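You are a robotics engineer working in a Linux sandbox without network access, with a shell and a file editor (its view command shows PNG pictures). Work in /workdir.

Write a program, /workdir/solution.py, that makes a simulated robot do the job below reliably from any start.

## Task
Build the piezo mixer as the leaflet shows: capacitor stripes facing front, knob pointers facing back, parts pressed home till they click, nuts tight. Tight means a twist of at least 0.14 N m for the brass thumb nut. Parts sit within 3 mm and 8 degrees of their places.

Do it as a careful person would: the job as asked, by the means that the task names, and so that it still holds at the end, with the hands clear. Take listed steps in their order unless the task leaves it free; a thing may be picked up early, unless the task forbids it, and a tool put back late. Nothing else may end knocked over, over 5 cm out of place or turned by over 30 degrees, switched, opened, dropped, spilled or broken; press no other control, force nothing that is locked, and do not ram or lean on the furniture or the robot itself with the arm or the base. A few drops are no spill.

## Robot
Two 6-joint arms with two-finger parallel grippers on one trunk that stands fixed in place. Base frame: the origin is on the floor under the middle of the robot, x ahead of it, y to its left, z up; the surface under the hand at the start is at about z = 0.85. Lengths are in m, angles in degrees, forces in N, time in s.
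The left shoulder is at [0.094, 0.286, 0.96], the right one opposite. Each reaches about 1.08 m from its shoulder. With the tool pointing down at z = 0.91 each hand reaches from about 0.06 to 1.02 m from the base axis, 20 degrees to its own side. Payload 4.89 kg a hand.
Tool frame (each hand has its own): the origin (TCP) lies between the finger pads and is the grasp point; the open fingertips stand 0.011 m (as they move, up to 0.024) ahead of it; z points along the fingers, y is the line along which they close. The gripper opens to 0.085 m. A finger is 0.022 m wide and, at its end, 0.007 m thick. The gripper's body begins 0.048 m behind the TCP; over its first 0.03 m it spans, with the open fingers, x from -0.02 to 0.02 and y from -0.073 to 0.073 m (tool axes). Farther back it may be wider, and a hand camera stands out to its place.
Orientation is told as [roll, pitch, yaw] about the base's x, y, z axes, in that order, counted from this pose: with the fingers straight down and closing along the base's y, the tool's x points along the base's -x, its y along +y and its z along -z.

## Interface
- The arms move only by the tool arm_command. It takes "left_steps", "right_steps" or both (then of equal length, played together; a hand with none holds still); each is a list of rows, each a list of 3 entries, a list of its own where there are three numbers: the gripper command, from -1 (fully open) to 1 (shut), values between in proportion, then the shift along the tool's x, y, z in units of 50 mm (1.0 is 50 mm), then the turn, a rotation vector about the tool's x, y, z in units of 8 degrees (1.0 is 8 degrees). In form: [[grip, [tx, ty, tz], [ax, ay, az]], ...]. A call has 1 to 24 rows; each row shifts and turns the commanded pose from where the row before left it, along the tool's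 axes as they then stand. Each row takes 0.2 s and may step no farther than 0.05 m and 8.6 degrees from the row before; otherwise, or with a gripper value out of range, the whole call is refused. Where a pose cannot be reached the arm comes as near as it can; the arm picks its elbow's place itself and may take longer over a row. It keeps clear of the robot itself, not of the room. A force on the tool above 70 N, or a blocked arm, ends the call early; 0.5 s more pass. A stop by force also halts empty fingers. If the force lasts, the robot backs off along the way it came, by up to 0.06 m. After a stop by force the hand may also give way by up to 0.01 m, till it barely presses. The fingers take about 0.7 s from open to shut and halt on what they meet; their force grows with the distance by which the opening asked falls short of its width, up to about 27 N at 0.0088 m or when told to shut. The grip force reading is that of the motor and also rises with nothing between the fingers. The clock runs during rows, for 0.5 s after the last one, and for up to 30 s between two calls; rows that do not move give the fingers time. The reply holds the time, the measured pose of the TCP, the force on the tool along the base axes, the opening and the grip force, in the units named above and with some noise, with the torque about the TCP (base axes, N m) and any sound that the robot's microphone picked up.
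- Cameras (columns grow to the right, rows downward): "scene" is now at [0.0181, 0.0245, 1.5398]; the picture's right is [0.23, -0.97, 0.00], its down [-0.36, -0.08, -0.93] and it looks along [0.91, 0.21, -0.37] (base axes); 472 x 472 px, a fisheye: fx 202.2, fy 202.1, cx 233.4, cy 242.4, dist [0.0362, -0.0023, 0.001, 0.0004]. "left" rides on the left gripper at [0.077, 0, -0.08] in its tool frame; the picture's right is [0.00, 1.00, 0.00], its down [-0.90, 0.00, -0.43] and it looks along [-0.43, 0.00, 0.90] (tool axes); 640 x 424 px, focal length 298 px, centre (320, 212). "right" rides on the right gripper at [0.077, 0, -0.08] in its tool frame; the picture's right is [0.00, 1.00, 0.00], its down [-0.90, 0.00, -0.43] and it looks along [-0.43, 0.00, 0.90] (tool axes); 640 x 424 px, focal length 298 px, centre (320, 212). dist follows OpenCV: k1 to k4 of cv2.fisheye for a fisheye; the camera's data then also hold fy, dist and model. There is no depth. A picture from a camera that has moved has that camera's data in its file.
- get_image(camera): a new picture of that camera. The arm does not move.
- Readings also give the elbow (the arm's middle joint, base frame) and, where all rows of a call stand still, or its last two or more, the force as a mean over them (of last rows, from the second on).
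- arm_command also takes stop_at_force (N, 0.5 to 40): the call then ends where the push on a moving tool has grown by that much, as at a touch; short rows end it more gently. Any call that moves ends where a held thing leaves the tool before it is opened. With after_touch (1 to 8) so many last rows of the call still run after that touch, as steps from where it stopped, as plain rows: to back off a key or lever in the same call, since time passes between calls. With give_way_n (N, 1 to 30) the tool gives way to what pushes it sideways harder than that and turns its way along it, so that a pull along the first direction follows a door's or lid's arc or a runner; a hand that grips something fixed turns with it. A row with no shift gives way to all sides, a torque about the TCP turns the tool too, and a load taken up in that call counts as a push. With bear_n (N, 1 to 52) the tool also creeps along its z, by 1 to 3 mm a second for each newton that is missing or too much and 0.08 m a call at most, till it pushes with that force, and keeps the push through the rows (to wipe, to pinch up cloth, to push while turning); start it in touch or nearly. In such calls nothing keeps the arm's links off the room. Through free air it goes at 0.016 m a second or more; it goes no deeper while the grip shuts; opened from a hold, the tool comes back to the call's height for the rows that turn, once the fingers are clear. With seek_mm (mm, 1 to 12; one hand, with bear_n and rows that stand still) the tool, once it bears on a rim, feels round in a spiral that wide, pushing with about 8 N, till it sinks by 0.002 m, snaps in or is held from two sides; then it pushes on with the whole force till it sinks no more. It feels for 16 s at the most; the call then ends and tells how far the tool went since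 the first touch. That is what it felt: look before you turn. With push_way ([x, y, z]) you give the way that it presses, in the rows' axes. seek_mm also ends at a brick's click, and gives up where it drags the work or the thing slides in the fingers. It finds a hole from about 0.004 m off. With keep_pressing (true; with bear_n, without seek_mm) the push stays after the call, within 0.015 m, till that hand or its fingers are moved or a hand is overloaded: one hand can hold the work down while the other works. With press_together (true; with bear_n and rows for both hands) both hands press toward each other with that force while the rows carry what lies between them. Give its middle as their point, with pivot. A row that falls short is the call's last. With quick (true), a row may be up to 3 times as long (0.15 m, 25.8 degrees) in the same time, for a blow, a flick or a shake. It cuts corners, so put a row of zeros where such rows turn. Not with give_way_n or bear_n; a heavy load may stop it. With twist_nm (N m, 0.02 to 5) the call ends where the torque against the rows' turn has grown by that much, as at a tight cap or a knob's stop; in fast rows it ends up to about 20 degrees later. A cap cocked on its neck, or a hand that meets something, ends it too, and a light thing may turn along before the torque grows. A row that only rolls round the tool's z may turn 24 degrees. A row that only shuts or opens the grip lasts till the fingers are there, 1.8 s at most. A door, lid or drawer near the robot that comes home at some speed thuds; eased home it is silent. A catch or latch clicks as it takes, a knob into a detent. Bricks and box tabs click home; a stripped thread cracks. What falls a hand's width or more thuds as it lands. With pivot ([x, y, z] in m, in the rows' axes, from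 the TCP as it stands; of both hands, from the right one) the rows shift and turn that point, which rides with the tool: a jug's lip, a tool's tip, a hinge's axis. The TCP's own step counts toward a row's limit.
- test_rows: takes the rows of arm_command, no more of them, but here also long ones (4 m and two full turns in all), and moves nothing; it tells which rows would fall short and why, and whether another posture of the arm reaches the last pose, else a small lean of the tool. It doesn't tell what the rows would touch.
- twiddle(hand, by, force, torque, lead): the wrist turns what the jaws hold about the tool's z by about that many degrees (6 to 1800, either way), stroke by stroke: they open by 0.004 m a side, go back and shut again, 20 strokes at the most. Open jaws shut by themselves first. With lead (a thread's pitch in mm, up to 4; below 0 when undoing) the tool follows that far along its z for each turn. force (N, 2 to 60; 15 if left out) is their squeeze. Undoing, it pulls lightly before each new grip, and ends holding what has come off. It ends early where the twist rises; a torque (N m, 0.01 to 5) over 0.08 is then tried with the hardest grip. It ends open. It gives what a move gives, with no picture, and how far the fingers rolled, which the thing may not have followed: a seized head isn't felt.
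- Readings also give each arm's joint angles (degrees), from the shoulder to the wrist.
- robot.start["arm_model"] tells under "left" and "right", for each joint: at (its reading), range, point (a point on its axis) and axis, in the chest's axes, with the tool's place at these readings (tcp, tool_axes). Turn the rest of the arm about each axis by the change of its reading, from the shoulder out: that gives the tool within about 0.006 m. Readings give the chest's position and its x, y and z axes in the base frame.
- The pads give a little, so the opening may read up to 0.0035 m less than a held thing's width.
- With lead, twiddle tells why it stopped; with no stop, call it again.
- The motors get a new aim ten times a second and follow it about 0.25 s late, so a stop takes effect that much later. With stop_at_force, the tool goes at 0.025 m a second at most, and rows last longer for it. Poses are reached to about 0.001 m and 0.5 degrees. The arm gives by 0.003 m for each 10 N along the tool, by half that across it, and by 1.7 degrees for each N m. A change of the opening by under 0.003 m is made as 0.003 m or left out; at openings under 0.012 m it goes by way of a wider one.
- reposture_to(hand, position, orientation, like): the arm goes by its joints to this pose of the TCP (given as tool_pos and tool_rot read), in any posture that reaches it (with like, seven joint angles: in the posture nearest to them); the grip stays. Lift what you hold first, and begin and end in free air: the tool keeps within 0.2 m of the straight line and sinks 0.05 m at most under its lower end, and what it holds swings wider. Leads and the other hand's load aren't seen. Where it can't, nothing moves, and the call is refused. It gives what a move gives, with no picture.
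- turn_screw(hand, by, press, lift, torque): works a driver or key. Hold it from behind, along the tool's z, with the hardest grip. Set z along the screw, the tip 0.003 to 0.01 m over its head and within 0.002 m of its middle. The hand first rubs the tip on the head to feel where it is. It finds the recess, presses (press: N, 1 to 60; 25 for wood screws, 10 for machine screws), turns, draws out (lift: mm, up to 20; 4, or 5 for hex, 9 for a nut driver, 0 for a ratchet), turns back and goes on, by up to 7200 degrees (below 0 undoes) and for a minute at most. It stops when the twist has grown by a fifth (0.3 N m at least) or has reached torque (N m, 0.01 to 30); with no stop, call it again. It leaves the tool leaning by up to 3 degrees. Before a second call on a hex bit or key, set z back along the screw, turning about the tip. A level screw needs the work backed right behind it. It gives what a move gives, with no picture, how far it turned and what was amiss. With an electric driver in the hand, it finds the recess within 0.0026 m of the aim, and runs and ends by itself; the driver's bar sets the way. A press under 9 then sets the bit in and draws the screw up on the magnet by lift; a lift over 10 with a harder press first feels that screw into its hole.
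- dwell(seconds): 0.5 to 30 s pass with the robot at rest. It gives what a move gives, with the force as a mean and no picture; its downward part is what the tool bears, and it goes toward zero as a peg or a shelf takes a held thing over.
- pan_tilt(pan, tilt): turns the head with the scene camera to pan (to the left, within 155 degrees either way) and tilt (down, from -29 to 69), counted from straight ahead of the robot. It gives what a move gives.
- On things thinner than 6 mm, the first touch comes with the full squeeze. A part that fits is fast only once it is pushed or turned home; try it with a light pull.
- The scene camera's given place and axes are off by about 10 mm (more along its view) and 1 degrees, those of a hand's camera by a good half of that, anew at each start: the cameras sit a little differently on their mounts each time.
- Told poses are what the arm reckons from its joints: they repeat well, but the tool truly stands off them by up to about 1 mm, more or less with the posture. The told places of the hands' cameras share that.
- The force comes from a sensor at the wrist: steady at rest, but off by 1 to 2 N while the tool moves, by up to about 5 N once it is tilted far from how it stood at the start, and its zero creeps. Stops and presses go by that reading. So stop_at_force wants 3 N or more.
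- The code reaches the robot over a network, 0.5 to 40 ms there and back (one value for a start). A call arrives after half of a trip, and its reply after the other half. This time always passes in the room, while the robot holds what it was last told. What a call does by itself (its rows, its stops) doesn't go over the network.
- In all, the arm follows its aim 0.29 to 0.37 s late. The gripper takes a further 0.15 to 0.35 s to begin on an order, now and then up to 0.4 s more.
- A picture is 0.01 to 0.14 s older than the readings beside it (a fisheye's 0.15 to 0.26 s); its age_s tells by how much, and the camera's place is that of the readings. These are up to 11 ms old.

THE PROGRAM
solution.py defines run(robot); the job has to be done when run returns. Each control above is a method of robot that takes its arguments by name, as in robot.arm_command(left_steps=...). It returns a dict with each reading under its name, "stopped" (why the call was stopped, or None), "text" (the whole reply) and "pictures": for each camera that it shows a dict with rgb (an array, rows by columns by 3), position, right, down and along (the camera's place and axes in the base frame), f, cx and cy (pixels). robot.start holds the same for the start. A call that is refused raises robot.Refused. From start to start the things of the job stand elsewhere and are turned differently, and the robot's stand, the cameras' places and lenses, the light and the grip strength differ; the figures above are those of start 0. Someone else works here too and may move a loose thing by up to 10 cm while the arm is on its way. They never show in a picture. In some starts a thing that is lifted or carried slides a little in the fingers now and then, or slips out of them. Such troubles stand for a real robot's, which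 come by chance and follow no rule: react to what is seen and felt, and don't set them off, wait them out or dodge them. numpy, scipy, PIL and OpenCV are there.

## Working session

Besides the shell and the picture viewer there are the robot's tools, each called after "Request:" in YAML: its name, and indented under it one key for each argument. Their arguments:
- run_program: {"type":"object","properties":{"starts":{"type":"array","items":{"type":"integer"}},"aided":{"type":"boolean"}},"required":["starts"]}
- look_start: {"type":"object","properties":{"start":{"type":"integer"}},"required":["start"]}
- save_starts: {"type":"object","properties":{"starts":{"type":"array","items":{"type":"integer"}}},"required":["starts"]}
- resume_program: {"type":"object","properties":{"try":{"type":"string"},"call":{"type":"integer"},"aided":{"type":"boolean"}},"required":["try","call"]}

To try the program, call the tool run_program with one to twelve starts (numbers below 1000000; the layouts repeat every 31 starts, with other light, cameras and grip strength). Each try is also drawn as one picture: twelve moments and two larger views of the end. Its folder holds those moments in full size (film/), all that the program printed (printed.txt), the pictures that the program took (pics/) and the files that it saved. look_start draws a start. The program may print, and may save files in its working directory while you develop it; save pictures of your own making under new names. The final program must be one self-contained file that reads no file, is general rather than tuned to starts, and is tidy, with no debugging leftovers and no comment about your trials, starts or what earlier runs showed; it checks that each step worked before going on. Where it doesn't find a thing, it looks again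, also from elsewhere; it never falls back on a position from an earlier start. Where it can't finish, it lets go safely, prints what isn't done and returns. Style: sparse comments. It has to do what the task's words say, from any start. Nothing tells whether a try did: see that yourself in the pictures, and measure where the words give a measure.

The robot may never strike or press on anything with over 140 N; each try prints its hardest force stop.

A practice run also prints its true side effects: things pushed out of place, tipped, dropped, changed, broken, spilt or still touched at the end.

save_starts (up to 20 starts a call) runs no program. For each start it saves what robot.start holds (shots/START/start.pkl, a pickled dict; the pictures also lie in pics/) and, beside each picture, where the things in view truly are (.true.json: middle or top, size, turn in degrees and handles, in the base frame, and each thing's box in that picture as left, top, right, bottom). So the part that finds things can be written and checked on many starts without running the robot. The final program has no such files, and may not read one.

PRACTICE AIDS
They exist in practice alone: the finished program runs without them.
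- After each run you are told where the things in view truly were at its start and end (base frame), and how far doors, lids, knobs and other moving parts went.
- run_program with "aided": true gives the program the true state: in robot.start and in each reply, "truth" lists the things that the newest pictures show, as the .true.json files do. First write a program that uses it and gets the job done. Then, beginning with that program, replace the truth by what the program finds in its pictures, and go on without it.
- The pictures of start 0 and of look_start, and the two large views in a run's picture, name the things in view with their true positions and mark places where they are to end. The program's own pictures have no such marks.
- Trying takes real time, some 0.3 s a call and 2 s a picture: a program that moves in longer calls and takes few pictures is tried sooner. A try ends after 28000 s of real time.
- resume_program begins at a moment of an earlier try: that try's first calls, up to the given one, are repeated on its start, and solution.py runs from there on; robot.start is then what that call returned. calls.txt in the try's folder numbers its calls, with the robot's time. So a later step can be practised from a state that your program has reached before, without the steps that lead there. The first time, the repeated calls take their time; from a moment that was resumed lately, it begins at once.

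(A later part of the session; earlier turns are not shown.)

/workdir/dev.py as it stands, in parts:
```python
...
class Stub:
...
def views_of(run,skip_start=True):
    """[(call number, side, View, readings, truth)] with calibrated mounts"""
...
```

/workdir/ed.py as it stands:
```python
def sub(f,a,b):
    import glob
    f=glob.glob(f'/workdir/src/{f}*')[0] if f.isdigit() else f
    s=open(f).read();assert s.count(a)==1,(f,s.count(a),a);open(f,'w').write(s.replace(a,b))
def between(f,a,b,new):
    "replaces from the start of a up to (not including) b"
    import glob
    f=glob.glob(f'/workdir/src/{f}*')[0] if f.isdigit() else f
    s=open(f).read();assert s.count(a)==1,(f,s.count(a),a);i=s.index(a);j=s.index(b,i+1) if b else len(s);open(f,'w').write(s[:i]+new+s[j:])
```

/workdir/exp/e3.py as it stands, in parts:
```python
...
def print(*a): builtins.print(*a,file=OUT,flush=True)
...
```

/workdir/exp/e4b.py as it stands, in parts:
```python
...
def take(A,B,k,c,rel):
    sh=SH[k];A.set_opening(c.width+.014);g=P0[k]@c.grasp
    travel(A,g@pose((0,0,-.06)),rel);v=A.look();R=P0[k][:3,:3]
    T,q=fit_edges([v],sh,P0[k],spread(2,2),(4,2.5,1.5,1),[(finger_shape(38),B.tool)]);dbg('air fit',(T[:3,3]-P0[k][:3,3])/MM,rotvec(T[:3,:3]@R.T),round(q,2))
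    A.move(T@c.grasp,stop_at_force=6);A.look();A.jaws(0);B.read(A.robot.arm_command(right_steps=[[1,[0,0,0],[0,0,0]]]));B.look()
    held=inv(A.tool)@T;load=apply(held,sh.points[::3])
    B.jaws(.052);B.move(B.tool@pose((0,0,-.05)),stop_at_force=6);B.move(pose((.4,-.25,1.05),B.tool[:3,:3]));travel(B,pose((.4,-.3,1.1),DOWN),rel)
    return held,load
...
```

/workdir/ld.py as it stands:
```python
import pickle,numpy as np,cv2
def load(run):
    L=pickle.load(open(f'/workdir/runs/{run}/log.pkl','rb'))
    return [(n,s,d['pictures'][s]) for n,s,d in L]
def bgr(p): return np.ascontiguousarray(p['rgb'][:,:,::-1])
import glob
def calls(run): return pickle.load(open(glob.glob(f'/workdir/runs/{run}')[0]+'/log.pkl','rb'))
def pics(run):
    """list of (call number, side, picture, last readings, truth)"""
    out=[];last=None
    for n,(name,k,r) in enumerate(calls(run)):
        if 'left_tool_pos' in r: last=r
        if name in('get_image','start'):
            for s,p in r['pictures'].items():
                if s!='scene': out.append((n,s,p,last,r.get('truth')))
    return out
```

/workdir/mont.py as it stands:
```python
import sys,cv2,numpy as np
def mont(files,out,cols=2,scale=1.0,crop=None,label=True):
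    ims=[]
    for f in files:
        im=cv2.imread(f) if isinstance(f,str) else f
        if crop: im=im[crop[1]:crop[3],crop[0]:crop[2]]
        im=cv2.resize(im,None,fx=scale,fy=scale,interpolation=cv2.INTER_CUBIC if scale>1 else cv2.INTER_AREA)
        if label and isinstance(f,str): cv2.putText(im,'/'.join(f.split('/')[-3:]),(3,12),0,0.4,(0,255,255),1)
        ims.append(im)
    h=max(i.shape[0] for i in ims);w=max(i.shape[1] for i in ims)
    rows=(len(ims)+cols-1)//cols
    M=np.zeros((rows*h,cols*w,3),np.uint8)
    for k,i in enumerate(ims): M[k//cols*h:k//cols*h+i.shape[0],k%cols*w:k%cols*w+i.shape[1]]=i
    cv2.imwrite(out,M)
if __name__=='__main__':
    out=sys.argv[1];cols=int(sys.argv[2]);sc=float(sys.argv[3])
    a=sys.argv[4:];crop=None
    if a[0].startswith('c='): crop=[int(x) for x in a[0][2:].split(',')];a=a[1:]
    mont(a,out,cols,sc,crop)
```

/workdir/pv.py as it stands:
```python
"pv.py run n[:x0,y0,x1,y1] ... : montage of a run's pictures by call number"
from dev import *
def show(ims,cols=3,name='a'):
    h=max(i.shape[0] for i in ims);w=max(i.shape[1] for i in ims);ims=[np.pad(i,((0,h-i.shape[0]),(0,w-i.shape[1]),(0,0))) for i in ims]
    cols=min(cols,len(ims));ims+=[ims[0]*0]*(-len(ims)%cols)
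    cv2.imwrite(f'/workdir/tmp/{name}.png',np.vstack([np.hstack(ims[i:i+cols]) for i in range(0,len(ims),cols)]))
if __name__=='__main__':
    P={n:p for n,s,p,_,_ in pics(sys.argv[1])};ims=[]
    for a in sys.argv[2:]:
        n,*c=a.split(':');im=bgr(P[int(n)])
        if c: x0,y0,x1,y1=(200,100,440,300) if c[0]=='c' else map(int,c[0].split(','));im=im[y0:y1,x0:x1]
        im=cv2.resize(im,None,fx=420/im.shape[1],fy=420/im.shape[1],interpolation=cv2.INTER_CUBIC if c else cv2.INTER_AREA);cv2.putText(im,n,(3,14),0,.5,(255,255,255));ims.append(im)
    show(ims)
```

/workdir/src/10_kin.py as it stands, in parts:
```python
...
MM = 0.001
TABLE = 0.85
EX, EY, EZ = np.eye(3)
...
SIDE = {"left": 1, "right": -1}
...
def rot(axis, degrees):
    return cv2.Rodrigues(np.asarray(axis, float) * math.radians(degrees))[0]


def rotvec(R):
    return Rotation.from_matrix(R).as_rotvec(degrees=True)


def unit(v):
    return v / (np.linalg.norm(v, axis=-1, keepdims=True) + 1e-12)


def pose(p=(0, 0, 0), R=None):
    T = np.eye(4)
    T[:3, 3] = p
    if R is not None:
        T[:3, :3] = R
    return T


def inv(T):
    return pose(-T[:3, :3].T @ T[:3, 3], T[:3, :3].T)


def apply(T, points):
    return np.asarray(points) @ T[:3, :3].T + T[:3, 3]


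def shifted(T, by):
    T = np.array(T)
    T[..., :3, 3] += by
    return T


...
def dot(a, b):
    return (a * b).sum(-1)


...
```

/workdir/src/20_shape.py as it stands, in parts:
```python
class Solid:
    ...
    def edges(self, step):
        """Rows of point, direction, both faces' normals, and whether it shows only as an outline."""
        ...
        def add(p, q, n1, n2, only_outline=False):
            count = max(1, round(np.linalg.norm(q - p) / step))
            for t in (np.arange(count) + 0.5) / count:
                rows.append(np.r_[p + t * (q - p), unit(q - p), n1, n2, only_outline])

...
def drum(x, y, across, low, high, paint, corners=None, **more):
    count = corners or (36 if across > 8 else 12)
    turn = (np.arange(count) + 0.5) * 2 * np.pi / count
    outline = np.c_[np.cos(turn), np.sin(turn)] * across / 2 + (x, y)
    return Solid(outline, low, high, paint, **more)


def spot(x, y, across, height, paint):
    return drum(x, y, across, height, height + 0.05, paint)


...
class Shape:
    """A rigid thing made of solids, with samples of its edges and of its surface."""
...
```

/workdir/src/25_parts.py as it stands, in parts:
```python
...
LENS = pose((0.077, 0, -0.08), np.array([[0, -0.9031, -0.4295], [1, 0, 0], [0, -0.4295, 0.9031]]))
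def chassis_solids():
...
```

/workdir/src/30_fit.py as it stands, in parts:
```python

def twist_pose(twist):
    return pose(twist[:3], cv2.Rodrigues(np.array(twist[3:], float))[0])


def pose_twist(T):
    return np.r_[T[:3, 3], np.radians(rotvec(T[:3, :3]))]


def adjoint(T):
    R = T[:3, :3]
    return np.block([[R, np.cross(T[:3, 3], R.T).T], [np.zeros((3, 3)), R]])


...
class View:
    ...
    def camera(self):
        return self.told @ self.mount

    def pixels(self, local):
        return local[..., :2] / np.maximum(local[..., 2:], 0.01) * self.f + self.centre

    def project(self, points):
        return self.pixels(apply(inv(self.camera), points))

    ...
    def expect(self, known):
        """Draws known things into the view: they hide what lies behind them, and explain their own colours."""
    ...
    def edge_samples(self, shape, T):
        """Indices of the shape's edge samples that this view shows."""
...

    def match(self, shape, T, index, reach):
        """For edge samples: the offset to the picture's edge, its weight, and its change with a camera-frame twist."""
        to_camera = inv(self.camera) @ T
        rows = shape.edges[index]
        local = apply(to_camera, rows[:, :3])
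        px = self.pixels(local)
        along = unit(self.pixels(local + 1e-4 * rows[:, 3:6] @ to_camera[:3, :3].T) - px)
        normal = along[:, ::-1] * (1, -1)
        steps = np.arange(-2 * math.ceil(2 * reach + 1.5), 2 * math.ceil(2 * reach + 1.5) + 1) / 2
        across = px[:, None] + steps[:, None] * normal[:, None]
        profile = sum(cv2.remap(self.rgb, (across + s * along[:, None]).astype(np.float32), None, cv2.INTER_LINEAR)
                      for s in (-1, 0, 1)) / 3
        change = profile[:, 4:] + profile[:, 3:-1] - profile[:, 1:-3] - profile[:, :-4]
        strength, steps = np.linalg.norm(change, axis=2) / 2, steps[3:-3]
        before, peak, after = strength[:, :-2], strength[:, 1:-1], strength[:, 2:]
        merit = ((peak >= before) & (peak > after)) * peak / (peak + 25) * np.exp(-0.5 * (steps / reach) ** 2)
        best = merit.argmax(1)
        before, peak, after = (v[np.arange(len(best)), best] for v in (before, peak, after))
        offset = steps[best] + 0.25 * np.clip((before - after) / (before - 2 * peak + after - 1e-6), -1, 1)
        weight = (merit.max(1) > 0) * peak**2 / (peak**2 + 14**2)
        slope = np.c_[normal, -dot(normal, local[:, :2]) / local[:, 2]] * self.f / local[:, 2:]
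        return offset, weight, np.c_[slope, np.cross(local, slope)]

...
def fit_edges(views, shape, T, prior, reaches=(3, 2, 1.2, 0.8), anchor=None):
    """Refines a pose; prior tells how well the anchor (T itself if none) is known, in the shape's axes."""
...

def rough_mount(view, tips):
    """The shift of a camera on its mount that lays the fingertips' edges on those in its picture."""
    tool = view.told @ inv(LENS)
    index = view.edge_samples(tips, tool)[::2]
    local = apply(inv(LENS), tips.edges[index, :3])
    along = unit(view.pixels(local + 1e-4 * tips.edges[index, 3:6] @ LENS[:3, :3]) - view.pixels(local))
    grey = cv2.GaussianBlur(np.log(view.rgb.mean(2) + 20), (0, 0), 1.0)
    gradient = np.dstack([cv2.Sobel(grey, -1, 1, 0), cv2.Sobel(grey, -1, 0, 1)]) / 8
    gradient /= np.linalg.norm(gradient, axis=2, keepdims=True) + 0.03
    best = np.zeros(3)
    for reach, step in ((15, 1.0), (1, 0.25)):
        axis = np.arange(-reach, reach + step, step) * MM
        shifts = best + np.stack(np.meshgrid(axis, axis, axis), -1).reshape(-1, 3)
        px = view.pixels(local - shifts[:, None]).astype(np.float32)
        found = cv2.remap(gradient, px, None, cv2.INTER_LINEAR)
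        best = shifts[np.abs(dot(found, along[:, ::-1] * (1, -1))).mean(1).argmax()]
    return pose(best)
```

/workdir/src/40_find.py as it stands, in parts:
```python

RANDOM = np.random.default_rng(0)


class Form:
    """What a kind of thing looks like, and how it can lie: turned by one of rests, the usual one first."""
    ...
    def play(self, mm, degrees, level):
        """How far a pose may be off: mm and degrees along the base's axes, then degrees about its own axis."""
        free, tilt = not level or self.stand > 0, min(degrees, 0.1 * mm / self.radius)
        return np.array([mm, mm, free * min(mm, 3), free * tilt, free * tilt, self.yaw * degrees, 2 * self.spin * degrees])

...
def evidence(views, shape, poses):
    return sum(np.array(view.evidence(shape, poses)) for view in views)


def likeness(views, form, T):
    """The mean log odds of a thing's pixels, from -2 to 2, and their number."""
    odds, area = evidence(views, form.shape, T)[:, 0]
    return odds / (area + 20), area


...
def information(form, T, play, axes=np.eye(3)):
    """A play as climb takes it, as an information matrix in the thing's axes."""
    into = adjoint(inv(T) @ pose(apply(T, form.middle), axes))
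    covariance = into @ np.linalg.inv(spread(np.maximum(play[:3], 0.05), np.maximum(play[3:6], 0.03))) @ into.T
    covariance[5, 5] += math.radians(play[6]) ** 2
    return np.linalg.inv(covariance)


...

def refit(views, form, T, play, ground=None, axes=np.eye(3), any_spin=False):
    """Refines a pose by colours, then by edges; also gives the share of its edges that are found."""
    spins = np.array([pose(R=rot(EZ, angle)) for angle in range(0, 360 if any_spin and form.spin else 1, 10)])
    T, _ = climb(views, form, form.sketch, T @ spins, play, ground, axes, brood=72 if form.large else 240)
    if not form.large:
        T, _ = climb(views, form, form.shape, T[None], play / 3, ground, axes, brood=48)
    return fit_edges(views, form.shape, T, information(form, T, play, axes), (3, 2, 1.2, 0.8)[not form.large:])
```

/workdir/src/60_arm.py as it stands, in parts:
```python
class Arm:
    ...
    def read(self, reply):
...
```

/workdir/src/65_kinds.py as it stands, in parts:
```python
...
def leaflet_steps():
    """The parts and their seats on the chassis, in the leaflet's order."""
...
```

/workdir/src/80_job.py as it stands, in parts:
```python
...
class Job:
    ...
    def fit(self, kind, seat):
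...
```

View /workdir/tmp/b.png

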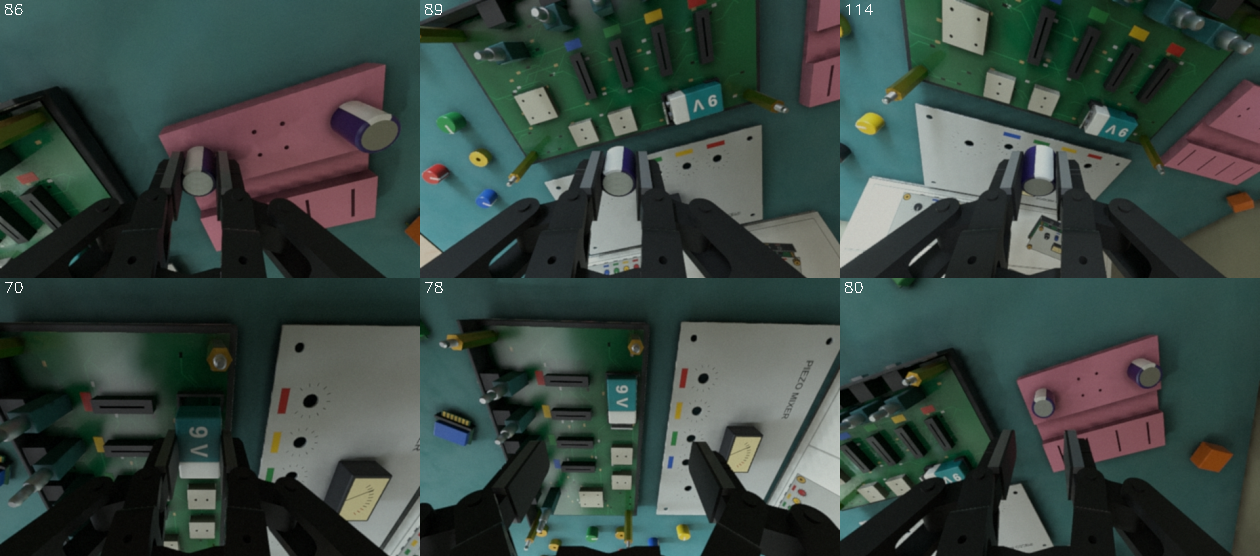

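View /workdir/tmp/a.png

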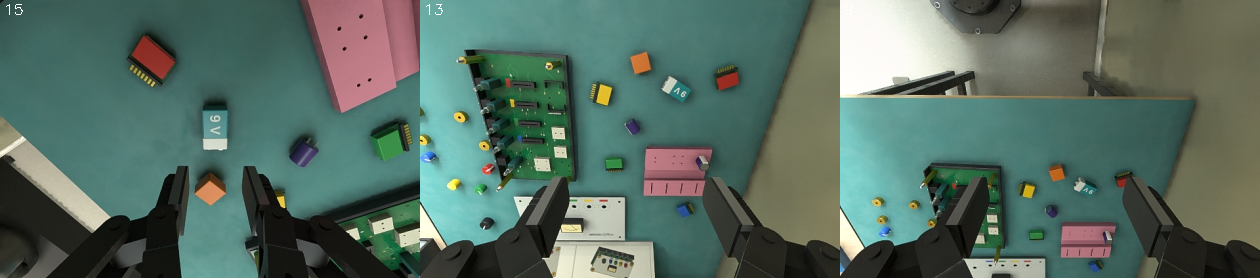

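```bash
cd /workdir && cat > tmp/slide.py <<'EOF'
from dev import *
for run in sys.argv[1:]:
    C=calls(run);print(run)
    for side in SIDE:
        a=Arm(Stub(C[0][2]),side);prev=None
        for n,(name,k,r) in enumerate(C):
            if 'left_tool_pos' not in r or not r.get('truth'): continue
            a.read(r)
            if a.squeeze<15 or a.opening<.005: prev=None;continue
            t=min(r['truth'],key=lambda t:np.linalg.norm(t['centre']-a.tool[:3,3]))
            p=apply(inv(a.tool),t['centre'])/MM
            if np.linalg.norm(p)>40: continue
            if prev is None or np.linalg.norm(p-prev)>0.9:
                print(side[0],n,t['name'][:9],'NEW' if prev is None else (p-prev).round(1),'tilt',t['tilt'],'down',(-a.tool[2,:3]).round(1),{k_:v for k_,v in k.items() if k_ in('bear_n',)},f'w{a.opening*1000:.1f}')
            prev=p
EOF
PYTHONPATH=/workdir:$PYTHONPATH python tmp/slide.py 009_start1 010_start1 010_start8 | cut -c1-120 | head -70
```

```text
009_start1
l 20 block bat NEW tilt 0 down [-0. -0.  1.] {} w26.5
l 22 block bat [0.1 3.3 2.8] tilt 2 down [-0. -0.  1.] {} w26.5
l 26 block bat [-1.6 -1.1 -0.2] tilt 2 down [ 0. -0.  1.] {} w26.5
l 27 block bat [0.8 0.4 0.1] tilt 2 down [ 0. -0.  1.] {} w26.5
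l 66 purple ca NEW tilt 0 down [-0.  0.  1.] {} w22.1
l 77 purple ca NEW tilt 0 down [0. 0. 1.] {} w22.1
l 79 purple ca [-0.4  3.  -0.3] tilt 0 down [0. 0. 1.] {} w22.1
l 81 purple ca [-0.2 -0.4  0.9] tilt 1 down [0. 0. 1.] {} w22.1
l 83 purple ca [ 0.7  0.7 -0.7] tilt 1 down [0. 0. 1.] {} w22.1
l 86 purple ca [-0.9 -0.5 -5.6] tilt 2 down [ 0. -0.  1.] {'bear_n': 28} w21.6
l 116 purple ca NEW tilt 90 down [ 0.  -0.1  1. ] {} w21.6
l 118 purple ca [-1.2 -2.1 -0.1] tilt 90 down [0.  0.4 0.9] {} w21.6
l 119 purple ca [-1.3  0.   0.2] tilt 135 down [ 0.7 -0.   0.7] {} w21.6
l 120 purple ca [ 0.6 -0.  -0.7] tilt 135 down [ 0.7 -0.   0.7] {} w21.6
l 160 purple ca NEW tilt 93 down [-0.   0.1  1. ] {} w21.6
l 161 purple ca [-0.9 -0.8  0.5] tilt 93 down [-0.   0.1  1. ] {} w21.6
l 162 purple ca [-1.   0.1  0.7] tilt 48 down [0.7 0.  0.7] {} w21.6
l 166 purple ca [-0.7 -0.1  0.7] tilt 48 down [0.7 0.  0.7] {} w21.6
l 168 purple ca [ 0.9  0.4 -0.4] tilt 48 down [ 0.7 -0.   0.7] {} w21.6
r 47 block bat NEW tilt 0 down [-0. -0.  1.] {} w26.5
r 49 block bat [ 0.2  0.5 -0.9] tilt 0 down [-0. -0.  1.] {} w26.5
r 54 block bat [-0.  -0.4 -1.8] tilt 0 down [ 0.1 -0.   1. ] {'bear_n': 28} w26.5
r 125 purple ca NEW tilt 135 down [0.7 0.2 0.6] {} w22.1
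r 130 purple ca [ 0.9 -0.5 -1.2] tilt 178 down [ 0.1 -0.   1. ] {} w21.6
r 137 purple ca [-0.1 -0.2 -1.9] tilt 180 down [ 0.1 -0.   1. ] {'bear_n': 28} w21.6
r 168 purple ca NEW tilt 48 down [0.6 0.3 0.7] {} w21.6
r 178 purple ca [  3.9   0.4 -12.6] tilt 29 down [-0.2 -0.   1. ] {'bear_n': 28} w21.6
010_start1
l 20 block bat NEW tilt 0 down [0. 0. 1.] {} w26.5
l 23 block bat [-0.7  2.7  1. ] tilt 1 down [0. 0. 1.] {} w26.5
l 35 block bat [-0.5 -0.5 -0.7] tilt 0 down [ 0. -0.  1.] {'bear_n': 27} w26.5
l 46 purple ca NEW tilt 0 down [-0.  0.  1.] {} w22.1
l 49 purple ca [ 1.6  1.9 -0.8] tilt 0 down [-0.  0.  1.] {} w22.1
l 53 purple ca [ 0.   0.  -0.9] tilt 0 down [-0.  0.  1.] {} w22.1
l 55 purple ca [-0.1  0.1 -3.6] tilt 0 down [0. 0. 1.] {'bear_n': 27} w22.1
l 73 purple ca NEW tilt 1 down [-0. -0.  1.] {} w22.1
l 76 purple ca [1.6 2.5 0. ] tilt 1 down [-0. -0.  1.] {} w22.1
l 78 purple ca [ 0.7 -0.4 -0.5] tilt 1 down [-0.  0.  1.] {} w22.1
l 82 purple ca [-1.4  0.6  0.4] tilt 1 down [-0.  0.  1.] {} w22.1
l 113 purple ca NEW tilt 135 down [ 0.6 -0.1  0.8] {} w21.6
l 119 purple ca [2.1 0.4 0.3] tilt 165 down [-0.1  0.3  1. ] {} w21.6
l 120 purple ca [-0.8  1.8 -0.1] tilt 172 down [-0.  0.  1.] {} w21.6
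l 122 purple ca [-0.9 -0.5  0.1] tilt 173 down [-0. -0.  1.] {} w21.6
l 127 purple ca [ 1.7 -1.9 -0. ] tilt 174 down [0. 0. 1.] {} w21.6
l 128 purple ca [-2.3  0.1  0.2] tilt 175 down [-0. -0.  1.] {} w21.6
l 129 purple ca [-0.1  1.3  0. ] tilt 177 down [-0. -0.  1.] {} w21.6
r 101 purple ca NEW tilt 90 down [-0. -0.  1.] {} w22.1
r 103 purple ca [ 0.5 -0.8 -0.3] tilt 90 down [-0. -0.  1.] {} w22.1
r 104 purple ca [-1.1  1.   0.8] tilt 135 down [0.7 0.  0.7] {} w22.1
r 156 purple ca NEW tilt 180 down [ 0.4 -0.   0.9] {} w21.6
010_start8
l 20 block bat NEW tilt 0 down [ 0. -0.  1.] {} w26.4
l 34 block bat NEW tilt 0 down [-0. -0.  1.] {} w26.4
l 39 block bat [0.3 0.  0.9] tilt 0 down [-0. -0.  1.] {} w26.4
l 43 block bat [-0.8  0.4  0.3] tilt 0 down [-0. -0.  1.] {} w26.4
l 64 block bat NEW tilt 0 down [0. 0. 1.] {} w26.4
l 85 purple ca NEW tilt 1 down [ 0. -0.  1.] {} w22.0
l 87 purple ca [-0.1  0.  -0.9] tilt 1 down [ 0. -0.  1.] {} w22.0
l 88 purple ca [ 0.6 -0.2  1. ] tilt 1 down [ 0. -0.  1.] {} w22.0
l 110 purple ca NEW tilt 0 down [0.3 0.  1. ] {} w22.0
l 197 purple ca NEW tilt 135 down [-0.5 -0.1  0.9] {} w22.0
l 210 purple ca [-0.6  0.7  0.8] tilt 172 down [0.1 0.  1. ] {} w22.0
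l 211 purple ca [-0.9 -1.  -1.2] tilt 180 down [ 0.1 -0.   1. ] {'bear_n': 27} w21.6
l 222 purple ca [-1.5  0.3 -1.5] tilt 180 down [-0.1 -0.   1. ] {'bear_n': 27} w21.6
l 227 purple ca [-0.2 -1.   0.5] tilt 180 down [-0.1 -0.   1. ] {} w21.6
r 136 purple ca NEW tilt 90 down [0. 0. 1.] {} w22.0
r 145 purple ca [0.2 0.8 0.5] tilt 45 down [ 0.7 -0.   0.7] {} w22.0
r 184 purple ca NEW tilt 90 down [0. 0. 1.] {} w22.0
r 186 purple ca [-0.4  0.2  0.8] tilt 90 down [0. 0. 1.] {} w22.0
```

```bash
cd /workdir && cat > tmp/ch.py <<'EOF'
from dev import *
import dev
STEPS=leaflet_steps();FORM={k.name:k.form for k,_ in STEPS};CH=Form(chassis_solids(),"board",9)
for run in sys.argv[1:]:
    V={n:(s,v) for n,s,v,_,_ in views_of(run)};TR=pickle.load(open(f'runs/{run}/tracks.pkl','rb'));print(run)
    for i,(n,name,T,t) in enumerate(TR):
        if name!='chassis' or n not in V or n<15 or (TR[i-1][0]==n and TR[i-1][1]=='chassis'): continue
        s,v=V[n];held=[(FORM[nm].shape,TT) for m,nm,TT,_ in TR[:i] if m==n and nm in FORM][-1:]
        v.expect(held);T0=pose(np.array(t['centre'])-.037*EZ,rot(EZ,t['yaw']));T0[2,3]=TABLE
        prior=information(CH,T0,CH.play(3,1.5,True));out=[];t0=time.time()
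        for dx in (-3,0,3):
            for dy in (-3,0,3):
                F,f=fit_edges([v],CH.shape,shifted(T0,(dx*MM,dy*MM,0)),prior)
                out.append((round(f,2),*((F[:2,3]-T0[:2,3])/MM).round(1),round(rotvec(F[:3,:3]@T0[:3,:3].T)[2],1)))
        out.sort(reverse=True);best=np.array(out[0]);same=sum(np.abs(np.array(o)[1:3]-best[1:3]).max()<.5 for o in out)
        other=[o for o in out if np.abs(np.array(o)[1:3]-best[1:3]).max()>1]
        print(n,s[0],f'h{(v.camera[2,3]-TABLE)/MM:.0f}',best,same,np.array(other[0]) if other else '',f'{(time.time()-t0)/9:.2f}s')
EOF
OMP_NUM_THREADS=1 PYTHONPATH=/workdir:$PYTHONPATH python tmp/ch.py 010_start8 010_start1 | head -40
```

```text
010_start8
38 l h209 [ 0.45 -1.   -0.3  -0.  ] 2 [ 0.26  3.3  -0.4   0.1 ] 0.18s
40 l h210 [ 0.45 -1.5  -0.3  -0.1 ] 2 [ 0.25  2.8  -0.2  -0.1 ] 0.18s
42 l h211 [ 0.44 -1.3  -0.1  -0.1 ] 2 [ 0.24  3.1  -0.1   0.1 ] 0.17s
44 l h209 [ 0.44 -1.5  -0.4  -0.1 ] 2 [ 0.28 -1.4  -1.5  -0.4 ] 0.17s
68 l h208 [ 0.49 -1.3  -1.2   0.1 ] 4 [ 0.3  1.9 -1.2 -0.2] 0.24s
70 l h146 [ 0.39 -1.6  -1.6   0.1 ] 3 [ 0.22  3.5  -1.6   0.1 ] 0.18s
78 l h201 [ 0.52 -1.6  -1.   -0.3 ] 4 [ 0.29  3.5  -1.1  -0.1 ] 0.25s
204 l h216 [ 0.46 -1.2  -0.1  -0.3 ] 2 [ 0.29 -1.6  -1.8  -0.3 ] 0.19s
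207 l h158 [ 0.38 -0.9  -0.5  -0.3 ] 1 [ 0.25 -0.7  -1.9  -0.3 ] 0.15s
215 l h220 [ 0.46 -1.   -0.2  -0.3 ] 2 [ 0.3 -1.4 -1.7 -0.3] 0.20s
217 l h164 [ 0.38 -0.9  -0.9  -0.3 ] 1 [ 0.24 -0.9  -2.2  -0.2 ] 0.15s
010_start1
24 l h212 [ 0.67 -1.    1.6  -0.3 ] 4 [ 0.36  0.7  -2.2  -0.2 ] 0.18s
27 l h148 [ 0.55 -0.8   1.8  -0.3 ] 1 [ 0.36 -2.    1.2   0.1 ] 0.18s
30 l h213 [ 0.67 -1.    1.9  -0.3 ] 4 [ 0.36  0.8  -2.1  -0.2 ] 0.18s
32 l h149 [ 0.53 -0.8   1.7  -0.4 ] 1 [ 0.37 -2.1   1.    0.1 ] 0.16s
39 l h201 [ 0.65 -0.6   1.8  -0.3 ] 3 [ 0.35  3.1   3.4  -0.3 ] 0.19s
50 l h210 [ 0.59 -0.3   3.1  -0.3 ] 1 [ 0.36  1.2   3.5  -0.1 ] 0.19s
52 l h159 [ 0.47 -0.1   3.1  -0.2 ] 1 [ 0.27 -2.    2.7  -0.  ] 0.16s
59 l h204 [ 0.56 -0.5   3.2  -0.3 ] 1 [ 0.34 -2.4   2.5  -0.2 ] 0.18s
77 l h212 [ 0.6 -0.8  3.  -0.3] 2 [0.36 0.1  0.5  0.2 ] 0.18s
121 l h221 [ 0.65 -1.2   2.2  -0.3 ] 3 [ 0.35  2.6   3.8  -0.3 ] 0.22s
```

```bash
cd /workdir && cat ed.py && cp -r src tmp/src_ctx4 && python - <<'EOF'
from ed import *
between('30','    def match(self','def rough_mount','''    def profiles(self, shape, T, index, reach):
        """Across edge samples: steps in pixels, the edge strength at each, and the steps that a twist of the shape makes."""
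        to_camera = inv(self.camera) @ T
        rows = shape.edges[index]
        local = apply(to_camera, rows[:, :3])
        px = self.pixels(local)
        along = unit(self.pixels(local + 1e-4 * rows[:, 3:6] @ to_camera[:3, :3].T) - px)
        normal = along[:, ::-1] * (1, -1)
        steps = np.arange(-2 * math.ceil(reach + 1.5), 2 * math.ceil(reach + 1.5) + 1) / 2
        across = px[:, None] + steps[:, None] * normal[:, None]
        colour = sum(cv2.remap(self.rgb, np.float32(across + s * along[:, None]), None, cv2.INTER_LINEAR) for s in (-1, 0, 1))
        ahead, behind = colour[:, 4:] + colour[:, 3:-1], colour[:, 1:-3] + colour[:, :-4]
        strength = np.linalg.norm(ahead - behind, axis=2) / (30 + 0.014 * (ahead + behind).sum(2))
        slope = np.c_[normal, -dot(normal, local[:, :2]) / local[:, 2]] * self.f / local[:, 2:]
        return steps[3:-3], strength, np.c_[slope, np.cross(local, slope)] @ adjoint(to_camera)

    def equations(self, shape, T, index, reach):
        """Normal equations for a twist of the shape, and how many of its edge samples lie on edges of the picture."""
        if len(index) < 8:
            return np.zeros((6, 6)), np.zeros(6), 0.0
        steps, strength, slopes = self.profiles(shape, T, index, 2 * reach)
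        merit = ridges(strength) * np.exp(-0.5 * (steps / reach) ** 2)
        best = merit.argmax(1)
        before, peak, after = (strength[np.arange(len(best)), best + k] for k in range(3))
        offset = steps[best] + 0.25 * np.clip((before - after) / (before - 2 * peak + after - 1e-6), -1, 1)
        weight = (merit.max(1) > 0) * peak**2 / (peak**2 + 1)
        found = weight @ np.exp(-0.5 * (offset / 0.8) ** 2)
        weight *= min(1, NEFF / len(index)) / (1 + (offset / (0.6 * reach)) ** 2) ** 2
        return slopes.T * weight @ slopes, slopes.T @ (weight * offset), found

NEFF = 60

def ridges(strength):
    before, peak, after = strength[:, :-2], strength[:, 1:-1], strength[:, 2:]
    return ((peak >= before) & (peak > after)) * peak / (peak + 1.8)


def fit_edges(views, shape, T, prior, reaches=(3, 2, 1.2, 0.8), anchor=None):
    """Refines a pose; prior tells how well the anchor (T itself if none) is known, in the shape's axes."""
    anchor = T if anchor is None else anchor
    for reach in reaches:
        samples = [view.edge_samples(shape, T) for view in views]
        for _ in range(3):
            H, g, found = map(sum, zip(*(view.equations(shape, T, index, reach) for view, index in zip(views, samples))))
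            T = T @ twist_pose(np.linalg.solve(H + prior, g - prior @ pose_twist(inv(anchor) @ T)))
    return T, found / max(1, sum(map(len, samples)))


def leaps(views, shape, T, prior, count=4):
    """A few poses about T, within what prior allows, that lay many of the shape's edges on those of the pictures."""
    root, tables, slopes = np.linalg.cholesky(np.linalg.inv(prior)), [], []
    for view in views:
        index = view.edge_samples(shape, T)
        if len(index) >= 8:
            _, strength, slope = view.profiles(shape, T, index[::1 + len(index) // 400], 30)
            tables.append(cv2.GaussianBlur(ridges(strength), (11, 1), 2) * 5)
            slopes.append(slope @ root)
    if not tables:
        return [T]
    table, slope = np.concatenate(tables), np.float32(np.concatenate(slopes))
    middle = table.shape[1] // 2

    def merit(draws):
        columns = np.clip(2 * np.float32(draws) @ slope.T + (middle + 0.5), 0, 2 * middle).astype(np.int32)
        return table.take(columns + table.shape[1] * np.arange(len(table))).mean(-1) - 0.006 * dot(draws, draws)

    draws = RANDOM.standard_normal((4000, 6)) * 1.2
    draws = draws[np.argsort(-merit(draws))[:40]]
    for scale in (0.3, 0.15, 0.08):
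        family = draws[:, None] + scale * np.r_[np.zeros((1, 6)), RANDOM.standard_normal((30, 6))]
        draws = family[np.arange(len(draws)), merit(family).argmax(1)]
    chosen = []
    for draw in draws[np.argsort(-merit(draws))]:
        if all(np.std(slope @ (draw - other)) > 1 for other in chosen):
            chosen.append(draw)
    return [T @ twist_pose(root @ draw) for draw in chosen[:count]]


''')
sub('30','def twist_pose','RANDOM = np.random.default_rng(0)\n\n\ndef twist_pose')
sub('40','RANDOM = np.random.default_rng(0)\n\n\n','')
between('40','def refit(','\x00' if 0 else '    return fit_edges(views, form.shape, T, information(form, T, play, axes), (3, 2, 1.2, 0.8)[not form.large:])','''def refit(views, form, T, play, axes=np.eye(3), any_spin=False):
    """The pose near T that best fits the pictures' edges and colours, and the share of its edges that are found."""
    if any_spin and form.spin:
        T = refit(views, form, T, play, axes)[0] @ np.array([pose(R=rot(EZ, angle)) for angle in range(0, 360, 4)])
        T = T[evidence(views, form.shape, T)[0].argmax()]
    prior = information(form, T, play, axes)

    def merit(fit):
        off = pose_twist(inv(T) @ fit[0])
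        return fit[1] + 0.15 * likeness(views, form, fit[0])[0] - 0.008 * off @ prior @ off

''')
sub('40','    return fit_edges(views, form.shape, T, information(form, T, play, axes), (3, 2, 1.2, 0.8)[not form.large:])',
 '    return max((fit_edges(views, form.shape, at, prior, (1.5, 0.8), T) for at in leaps(views, form.shape, T, prior)), key=merit)')
EOF
tail -22 src/40_find.py
cat > tmp/rf.py <<'EOF'
from dev import *
STEPS=leaflet_steps();FORM={k.name:k.form for k,_ in STEPS};FORM['chassis']=Form(chassis_solids(),"board",9)
rng=np.random.default_rng(1)
for run in sys.argv[2:]:
    V={n:(s,v,r) for n,s,v,r,_ in views_of(run)};TR=pickle.load(open(f'runs/{run}/tracks.pkl','rb'));print(run);seen=set()
    for i,(n,name,T,t) in enumerate(TR):
        if name!=sys.argv[1] or n not in V or n<15 or n in seen or t['tilt']>3: continue
        seen.add(n);s,v,r=V[n];f=FORM[name];tool=v.told@inv(LENS)
        held=r[s+'_gripper_force']>15 and name!='chassis'
        v.expect([(FORM[nm].shape,TT) for m,nm,TT,_ in TR if m==n and nm!=name and nm in FORM][:1])
        T0=pose(np.array(t['centre'])-rot(EZ,t['yaw'])@((0,0,.037) if name=='chassis' else f.middle),rot(EZ,t['yaw']))
        if not held: T0[2,3]=T[2,3]
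        out=[];t0=time.time()
        for k in range(3):
            if held: 
                play=np.array([1.5,.7,1,0,1,1,3*f.spin]);S=shifted(T,tool[:3,0]*MM*(k-1)*1.5);F,q=refit([v],f,S,play,tool[:3,:3],True)
            else: F,q=refit([v],f,shifted(T0,rng.normal(0,1.5*MM,3)*(1,1,0))@pose(R=rot(EZ,rng.normal(0,.7))),f.play(3,1.5 if f.large else 6,True),any_spin=True)
            out.append(np.r_[q,likeness([v],f,F)[0],(apply(F,f.middle)-apply(T0,f.middle))/MM,rotvec(F[:3,:3]@T0[:3,:3].T)[2]])
        out=np.array(out);print(n,s[0],'H' if held else '-',f'h{(v.camera[2,3]-TABLE)/MM:.0f}',*out[0,:2].round(2),out[0,2:].round(1),'spread',np.ptp(out[:,2:5],axis=0).max().round(1),np.ptp(out[:,5]).round(1),f'{(time.time()-t0)/3:.1f}s')
EOF
export OMP_NUM_THREADS=1 PYTHONPATH=/workdir:$PYTHONPATH; python tmp/rf.py chassis 010_start8 010_start1 > tmp/o1 & python tmp/rf.py battery 010_start8 010_start1 > tmp/o2; wait; cat tmp/o1 tmp/o2
```

```text
def sub(f,a,b):
    import glob
    f=glob.glob(f'/workdir/src/{f}*')[0] if f.isdigit() else f
    s=open(f).read();assert s.count(a)==1,(f,s.count(a),a);open(f,'w').write(s.replace(a,b))
def between(f,a,b,new):
    "replaces from the start of a up to (not including) b"
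    import glob
    f=glob.glob(f'/workdir/src/{f}*')[0] if f.isdigit() else f
    s=open(f).read();assert s.count(a)==1,(f,s.count(a),a);i=s.index(a);j=s.index(b,i+1) if b else len(s);open(f,'w').write(s[:i]+new+s[j:])
        seeds = form.rested(shifted(seeds, seeds[:, :3, :3] @ (form.middle - form.heart)), ground)
        tries.append((*climb(views, form, form.sketch, seeds, flat, ground), handicap))
    if ground is not None:
        tumbled = form.at(point + RANDOM.normal(0, 3 * MM, (600, 3)), Rotation.random(600, RANDOM).as_matrix())
        for seeds in (np.array([T for T, _, _ in tries] + list(hints)), form.rested(tumbled, ground, level=False)):
            T, _ = climb(views, form, form.sketch, seeds, free, ground)
            tries.append((*climb(views, form, form.sketch, T[None], free / 2, ground), 0.15))
    return form.settled(max(tries, key=lambda t: t[1] - t[2] * abs(t[1]))[0], ground)


def refit(views, form, T, play, axes=np.eye(3), any_spin=False):
    """The pose near T that best fits the pictures' edges and colours, and the share of its edges that are found."""
    if any_spin and form.spin:
        T = refit(views, form, T, play, axes)[0] @ np.array([pose(R=rot(EZ, angle)) for angle in range(0, 360, 4)])
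        T = T[evidence(views, form.shape, T)[0].argmax()]
    prior = information(form, T, play, axes)

    def merit(fit):
        off = pose_twist(inv(T) @ fit[0])
        return fit[1] + 0.15 * likeness(views, form, fit[0])[0] - 0.008 * off @ prior @ off

    return max((fit_edges(views, form.shape, at, prior, (1.5, 0.8), T) for at in leaps(views, form.shape, T, prior)), key=merit)
010_start8
38 l - h210 0.51 1.37 [-0.7 -1.2  0.  -0.2] spread 0.2 0.1 0.1s
40 l - h211 0.52 1.33 [-1.3 -1.2  0.  -0.3] spread 0.1 0.1 0.1s
42 l - h211 0.51 1.34 [-1.4 -1.3  0.  -0.5] spread 0.4 0.3 0.1s
44 l - h210 0.52 1.32 [-1.4 -1.5  0.  -0.3] spread 0.1 0.1 0.1s
68 l - h208 0.54 1.14 [-1.8  0.   0.  -0. ] spread 0.0 0.0 0.2s
70 l - h146 0.49 1.1 [-1.6 -0.9 -0.   0. ] spread 0.2 0.2 0.2s
78 l - h202 0.52 1.09 [-1.9  0.5 -0.  -0.1] spread 0.1 0.2 0.2s
204 l - h216 0.51 1.48 [-2.5  0.1  0.  -0.4] spread 0.1 0.1 0.2s
207 l - h158 0.44 1.34 [-1.5 -0.1  0.  -0.5] spread 0.1 0.0 0.2s
215 l - h221 0.5 1.46 [-2.2  0.4 -0.  -0.5] spread 0.1 0.1 0.2s
217 l - h165 0.44 1.38 [-1.5 -0.6  0.  -0.5] spread 0.1 0.0 0.3s
010_start1
24 l - h212 0.69 1.53 [-1.   1.7  0.  -0.4] spread 0.1 0.1 0.1s
27 l - h148 0.58 1.46 [-0.9  1.7  0.  -0.4] spread 0.2 0.1 0.2s
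30 l - h213 0.69 1.52 [-1.   2.1 -0.  -0.3] spread 0.0 0.0 0.1s
32 l - h149 0.6 1.46 [-0.9  1.6  0.  -0.4] spread 0.1 0.0 0.2s
39 l - h201 0.69 1.49 [-0.7  2.   0.  -0.3] spread 0.1 0.1 0.1s
50 l - h211 0.64 1.27 [-0.   3.   0.  -0.3] spread 0.1 0.0 0.2s
52 l - h159 0.52 1.27 [-0.   3.   0.  -0.3] spread 0.2 0.1 0.3s
59 l - h204 0.64 1.28 [-0.4  3.1  0.  -0.3] spread 0.0 0.0 0.2s
77 l - h212 0.65 1.13 [-0.6  2.9  0.  -0.3] spread 0.1 0.0 0.2s
121 l - h221 0.68 1.28 [-1.   2.5 -0.  -0.4] spread 0.0 0.0 0.2s
010_start8
15 l - h203 0.72 1.69 [-1.1 -2.   0.   0.2] spread 0.0 0.1 0.0s
17 l - h150 0.71 1.62 [-1.3 -1.3  0.   0. ] spread 0.0 0.0 0.0s
21 l H h116 0.6 1.49 [-0.6 -0.8 -0.8 -0. ] spread 0.4 0.0 0.0s
27 l - h306 0.7 1.51 [-1.3 -2.3  0.  -0.4] spread 0.7 1.6 0.0s
29 l - h203 0.69 1.69 [-1.3 -1.5  0.   0.1] spread 0.0 0.2 0.0s
31 l - h150 0.72 1.64 [-1.5 -1.1  0.  -0. ] spread 0.0 0.0 0.0s
35 l H h115 0.62 1.43 [-0.5 -0.4 -1.  -0.2] spread 0.4 0.1 0.0s
38 l H h210 0.66 1.38 [-0.5 -0.6 -1.2  0.3] spread 0.5 0.1 0.0s
40 l H h211 0.68 1.39 [-0.9 -0.4 -0.2  0.5] spread 0.4 0.1 0.0s
42 l H h211 0.63 1.34 [-1.4 -1.1 -0.3  0.1] spread 0.4 0.1 0.0s
44 l H h210 0.68 1.37 [-1.  -1.1 -0.1  0.5] spread 0.4 0.0 0.0s
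51 l - h204 0.72 1.7 [-0.6 -1.5  0.   0.3] spread 0.0 0.1 0.0s
56 l - h150 0.61 1.73 [-1.6  0.9 -0.   0.6] spread 0.0 0.1 0.0s
59 l - h203 0.59 1.63 [-0.6  1.  -0.   0.3] spread 0.0 0.1 0.0s
61 l - h151 0.56 1.68 [-0.4  0.7  0.   0.3] spread 0.2 0.5 0.0s
65 l H h114 0.64 1.35 [-0.8 -0.4 -2.2 -1. ] spread 1.3 0.3 0.0s
68 l H h208 0.53 0.99 [-1.6  0.1 -0.8 -0.6] spread 0.7 0.5 0.0s
70 l H h146 0.66 1.14 [-1.  -0.4 -1.2 -1.6] spread 1.4 0.4 0.0s
78 l - h202 0.59 1.3 [-0.6  1.1 -0.  -0.2] spread 0.7 0.3 0.0s
010_start1
15 l - h205 0.78 1.66 [-0.4  2.1  0.  -0.1] spread 0.0 0.0 0.0s
17 l - h153 0.73 1.56 [-0.6  2.7 -0.   0.7] spread 0.1 0.3 0.0s
21 l H h118 0.71 1.3 [-0.2  1.9 -1.  -0.8] spread 0.6 0.2 0.0s
24 l H h212 0.59 0.36 [0.8 2.1 0.1 0.3] spread 0.8 0.1 0.0s
27 l H h148 0.73 1.09 [-0.3  2.2 -0.   1.1] spread 0.9 0.2 0.0s
30 l H h213 0.59 0.37 [ 0.6  2.1 -0.   0.3] spread 0.8 0.2 0.0s
32 l H h149 0.71 1.15 [ 0.   1.6 -0.7  0.3] spread 0.7 0.1 0.0s
39 l - h201 0.74 1.13 [ 0.3  1.6 -0.   0.3] spread 0.0 0.0 0.0s
```

```bash
cd /workdir && export OMP_NUM_THREADS=1 PYTHONPATH=/workdir:$PYTHONPATH; python tmp/rf.py capacitor 010_start8 010_start1 010_start0 009_start1
```

```text
010_start8
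80 l - h203 0.74 1.35 [-2.9 -0.1  0.   0.6] spread 0.0 0.1 0.0s
82 l - h163 0.68 1.43 [-2.1 -0.3 -0.   1. ] spread 0.1 0.2 0.0s
86 l H h127 0.6 1.15 [-1.5 -0.5 -0.1 -0.6] spread 0.4 1.7 0.0s
89 l H h207 0.59 0.74 [-1.6 -0.5 -0.1 -3.7] spread 0.5 3.2 0.0s
105 l - h184 0.72 1.81 [-2.3 -1.  -0.   1. ] spread 0.0 0.0 0.0s
107 l - h141 0.67 1.86 [-2.1 -1.1 -0.   0.3] spread 0.0 0.1 0.0s
111 l H h106 0.54 1.52 [-0.9 -0.7 -0.6 -5. ] spread 0.4 0.3 0.0s
114 l H h186 0.55 1.47 [-1.3 -0.8 -1.6 -5. ] spread 0.9 3.4 0.0s
010_start1
41 l - h206 0.79 1.76 [-0.7  2.   0.   0.4] spread 0.0 0.0 0.0s
43 l - h165 0.74 1.76 [-0.7  2.1  0.  -0.2] spread 0.0 0.0 0.0s
47 l H h130 0.71 1.46 [-0.3  2.3 -0.3  0.7] spread 0.3 0.0 0.0s
50 l H h211 0.7 1.24 [-0.1  2.1 -0.7  1.7] spread 0.3 0.1 0.0s
52 l H h159 0.72 0.92 [ 0.1  2.6 -1.3  0. ] spread 0.3 0.1 0.0s
59 l - h204 0.7 0.17 [ 0.1  2.9  0.  -0.1] spread 0.0 0.3 0.0s
68 l - h206 0.79 1.67 [-0.8  2.3  0.   0.9] spread 0.0 0.0 0.0s
70 l - h166 0.75 1.67 [-0.7  2.3  0.  -0. ] spread 0.1 0.0 0.0s
74 l H h131 0.66 1.54 [-0.4  2.2 -0.2 -0.6] spread 0.4 0.2 0.0s
77 l H h212 0.69 1.13 [ 0.2  2.4 -0.4  0.1] spread 0.3 0.1 0.0s
010_start0Traceback (most recent call last):
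  File "/workdir/tmp/rf.py", line 5, in <module>
    V={n:(s,v,r) for n,s,v,r,_ in views_of(run)};TR=pickle.load(open(f'runs/{run}/tracks.pkl','rb'));print(run);seen=set()
                                                                ~~~~^^^^^^^^^^^^^^^^^^^^^^^^^^^^^^^
FileNotFoundError: [Errno 2] No such file or directory: 'runs/009_start1/tracks.pkl'
```

```bash
cd /workdir && export OMP_NUM_THREADS=1 PYTHONPATH=/workdir:$PYTHONPATH; cat > tmp/d1.py <<'EOF'
from dev import *
from pv import show
STEPS=leaflet_steps();FORM={k.name:k.form for k,_ in STEPS};ims=[]
for run,ns in (('010_start8',(107,111,114,89)),('010_start1',(47,52))):
    V={n:(s,v,r) for n,s,v,r,_ in views_of(run)};TR=pickle.load(open(f'runs/{run}/tracks.pkl','rb'))
    for n in ns:
        _,name,T,t=[x for x in TR if x[0]==n and x[1]=='capacitor'][0];s,v,r=V[n];v.expect([]);f=FORM[name];tool=v.told@inv(LENS)
        F,q=refit([v],f,T,np.array([1.5,.7,1,0,1,1,3]),tool[:3,:3],True)
        c=np.rint(v.project(apply(F,f.middle))).astype(int);im=draw(v,[(f.shape,F)],4,crop=False,gain=1.6);ims.append(im[(c[1]-52)*4:(c[1]+52)*4,(c[0]-52)*4:(c[0]+52)*4])
show(ims)
EOF
python tmp/d1.py
```

```text
(no output)
```

View /workdir/tmp/a.png

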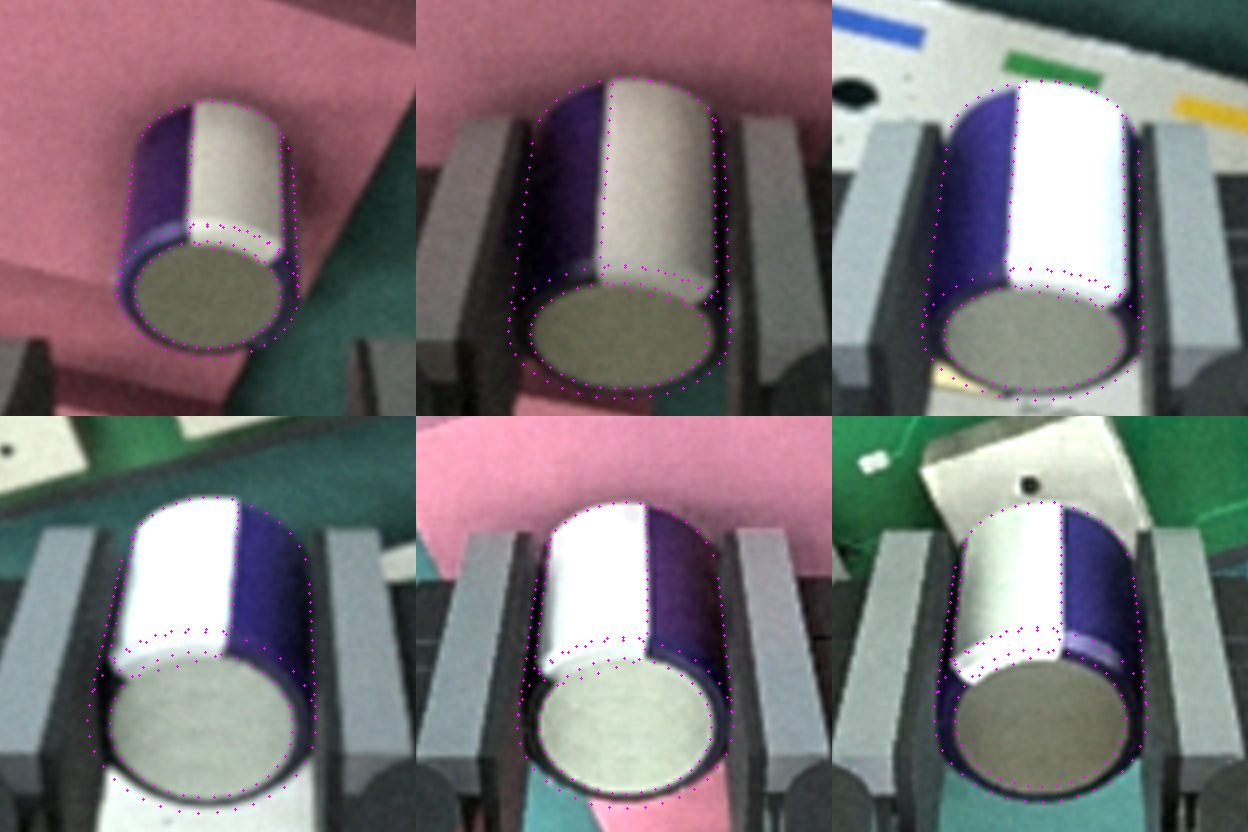

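```bash
cd /workdir && export OMP_NUM_THREADS=1 PYTHONPATH=/workdir:$PYTHONPATH; cat > tmp/d2.py <<'EOF'
from dev import *
STEPS=leaflet_steps();FORM={k.name:k.form for k,_ in STEPS};ims=[]
f=FORM['capacitor'];P=Shape([drum(0,0,21.2,0,24.8,'purple'),spot(0,0,17,24.9,'lid')],1,5)
for run in ('010_start8','010_start1'):
    V={n:(s,v,r) for n,s,v,r,_ in views_of(run)};TR=pickle.load(open(f'runs/{run}/tracks.pkl','rb'));seen=set()
    for n,name,T,t in TR:
        if name!='capacitor' or t['tilt']>2 or n<15 or n in seen or n not in V or T[2,2]<.99: continue
        seen.add(n);s,v,r=V[n];v.expect([]);tool=v.told@inv(LENS)
        F,q=refit([v],f,T,np.array([1.5,.7,1,0,0,0,3]),tool[:3,:3],True);F,_=fit_edges([v],P,F,information(f,F,np.array([1,1,.5,0,0,0,0])),(1,.8))
        F[:3,:3]=rot(EZ,t['yaw']);A=np.arange(-70,70,.5);a=np.radians(A)
        pts=np.stack([np.c_[10.6*np.sin(a),-10.6*np.cos(a),0*a+z] for z in (8,12,16,20)])*MM
        g=cv2.remap(v.rgb[...,1].copy(),np.float32(v.project(apply(F,pts))),None,cv2.INTER_LINEAR).mean(0);d=np.gradient(g)
        e=apply(inv(F),v.camera[:3,3]);print(n,f'eye {np.degrees(np.arctan2(e[0],-e[1])):.0f}','edges',*[round(np.average(A[max(0,i-10):i+11],weights=abs(d[max(0,i-10):i+11])**2),1) for i in (d.argmax(),d.argmin())],t['size'])
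EOF
python tmp/d2.py
```

```text
80 eye -23 edges -31.2 38.4 [0.022, 0.022, 0.032]
82 eye -23 edges -31.1 37.5 [0.022, 0.022, 0.032]
86 eye -24 edges -32.8 31.8 [0.022, 0.022, 0.032]
89 eye -24 edges -33.4 28.9 [0.022, 0.022, 0.032]
105 eye 17 edges -30.6 33.2 [0.022, 0.022, 0.032]
107 eye 17 edges -33.6 32.5 [0.022, 0.022, 0.032]
111 eye 16 edges -38.2 30.0 [0.022, 0.022, 0.032]
114 eye 16 edges -39.1 30.3 [0.022, 0.022, 0.032]
41 eye -19 edges -31.7 38.6 [0.022, 0.022, 0.032]
43 eye -21 edges -32.3 34.3 [0.022, 0.022, 0.032]
47 eye -21 edges -32.5 33.7 [0.022, 0.022, 0.032]
50 eye -21 edges -31.1 35.3 [0.022, 0.022, 0.032]
52 eye -21 edges -31.5 35.2 [0.022, 0.022, 0.032]
59 eye -20 edges -31.8 35.7 [0.022, 0.022, 0.032]
68 eye 1 edges -32.2 34.0 [0.022, 0.022, 0.032]
70 eye -1 edges -32.6 33.1 [0.022, 0.022, 0.032]
74 eye -1 edges -33.3 32.5 [0.022, 0.022, 0.032]
77 eye -1 edges -32.9 33.0 [0.022, 0.022, 0.032]
```

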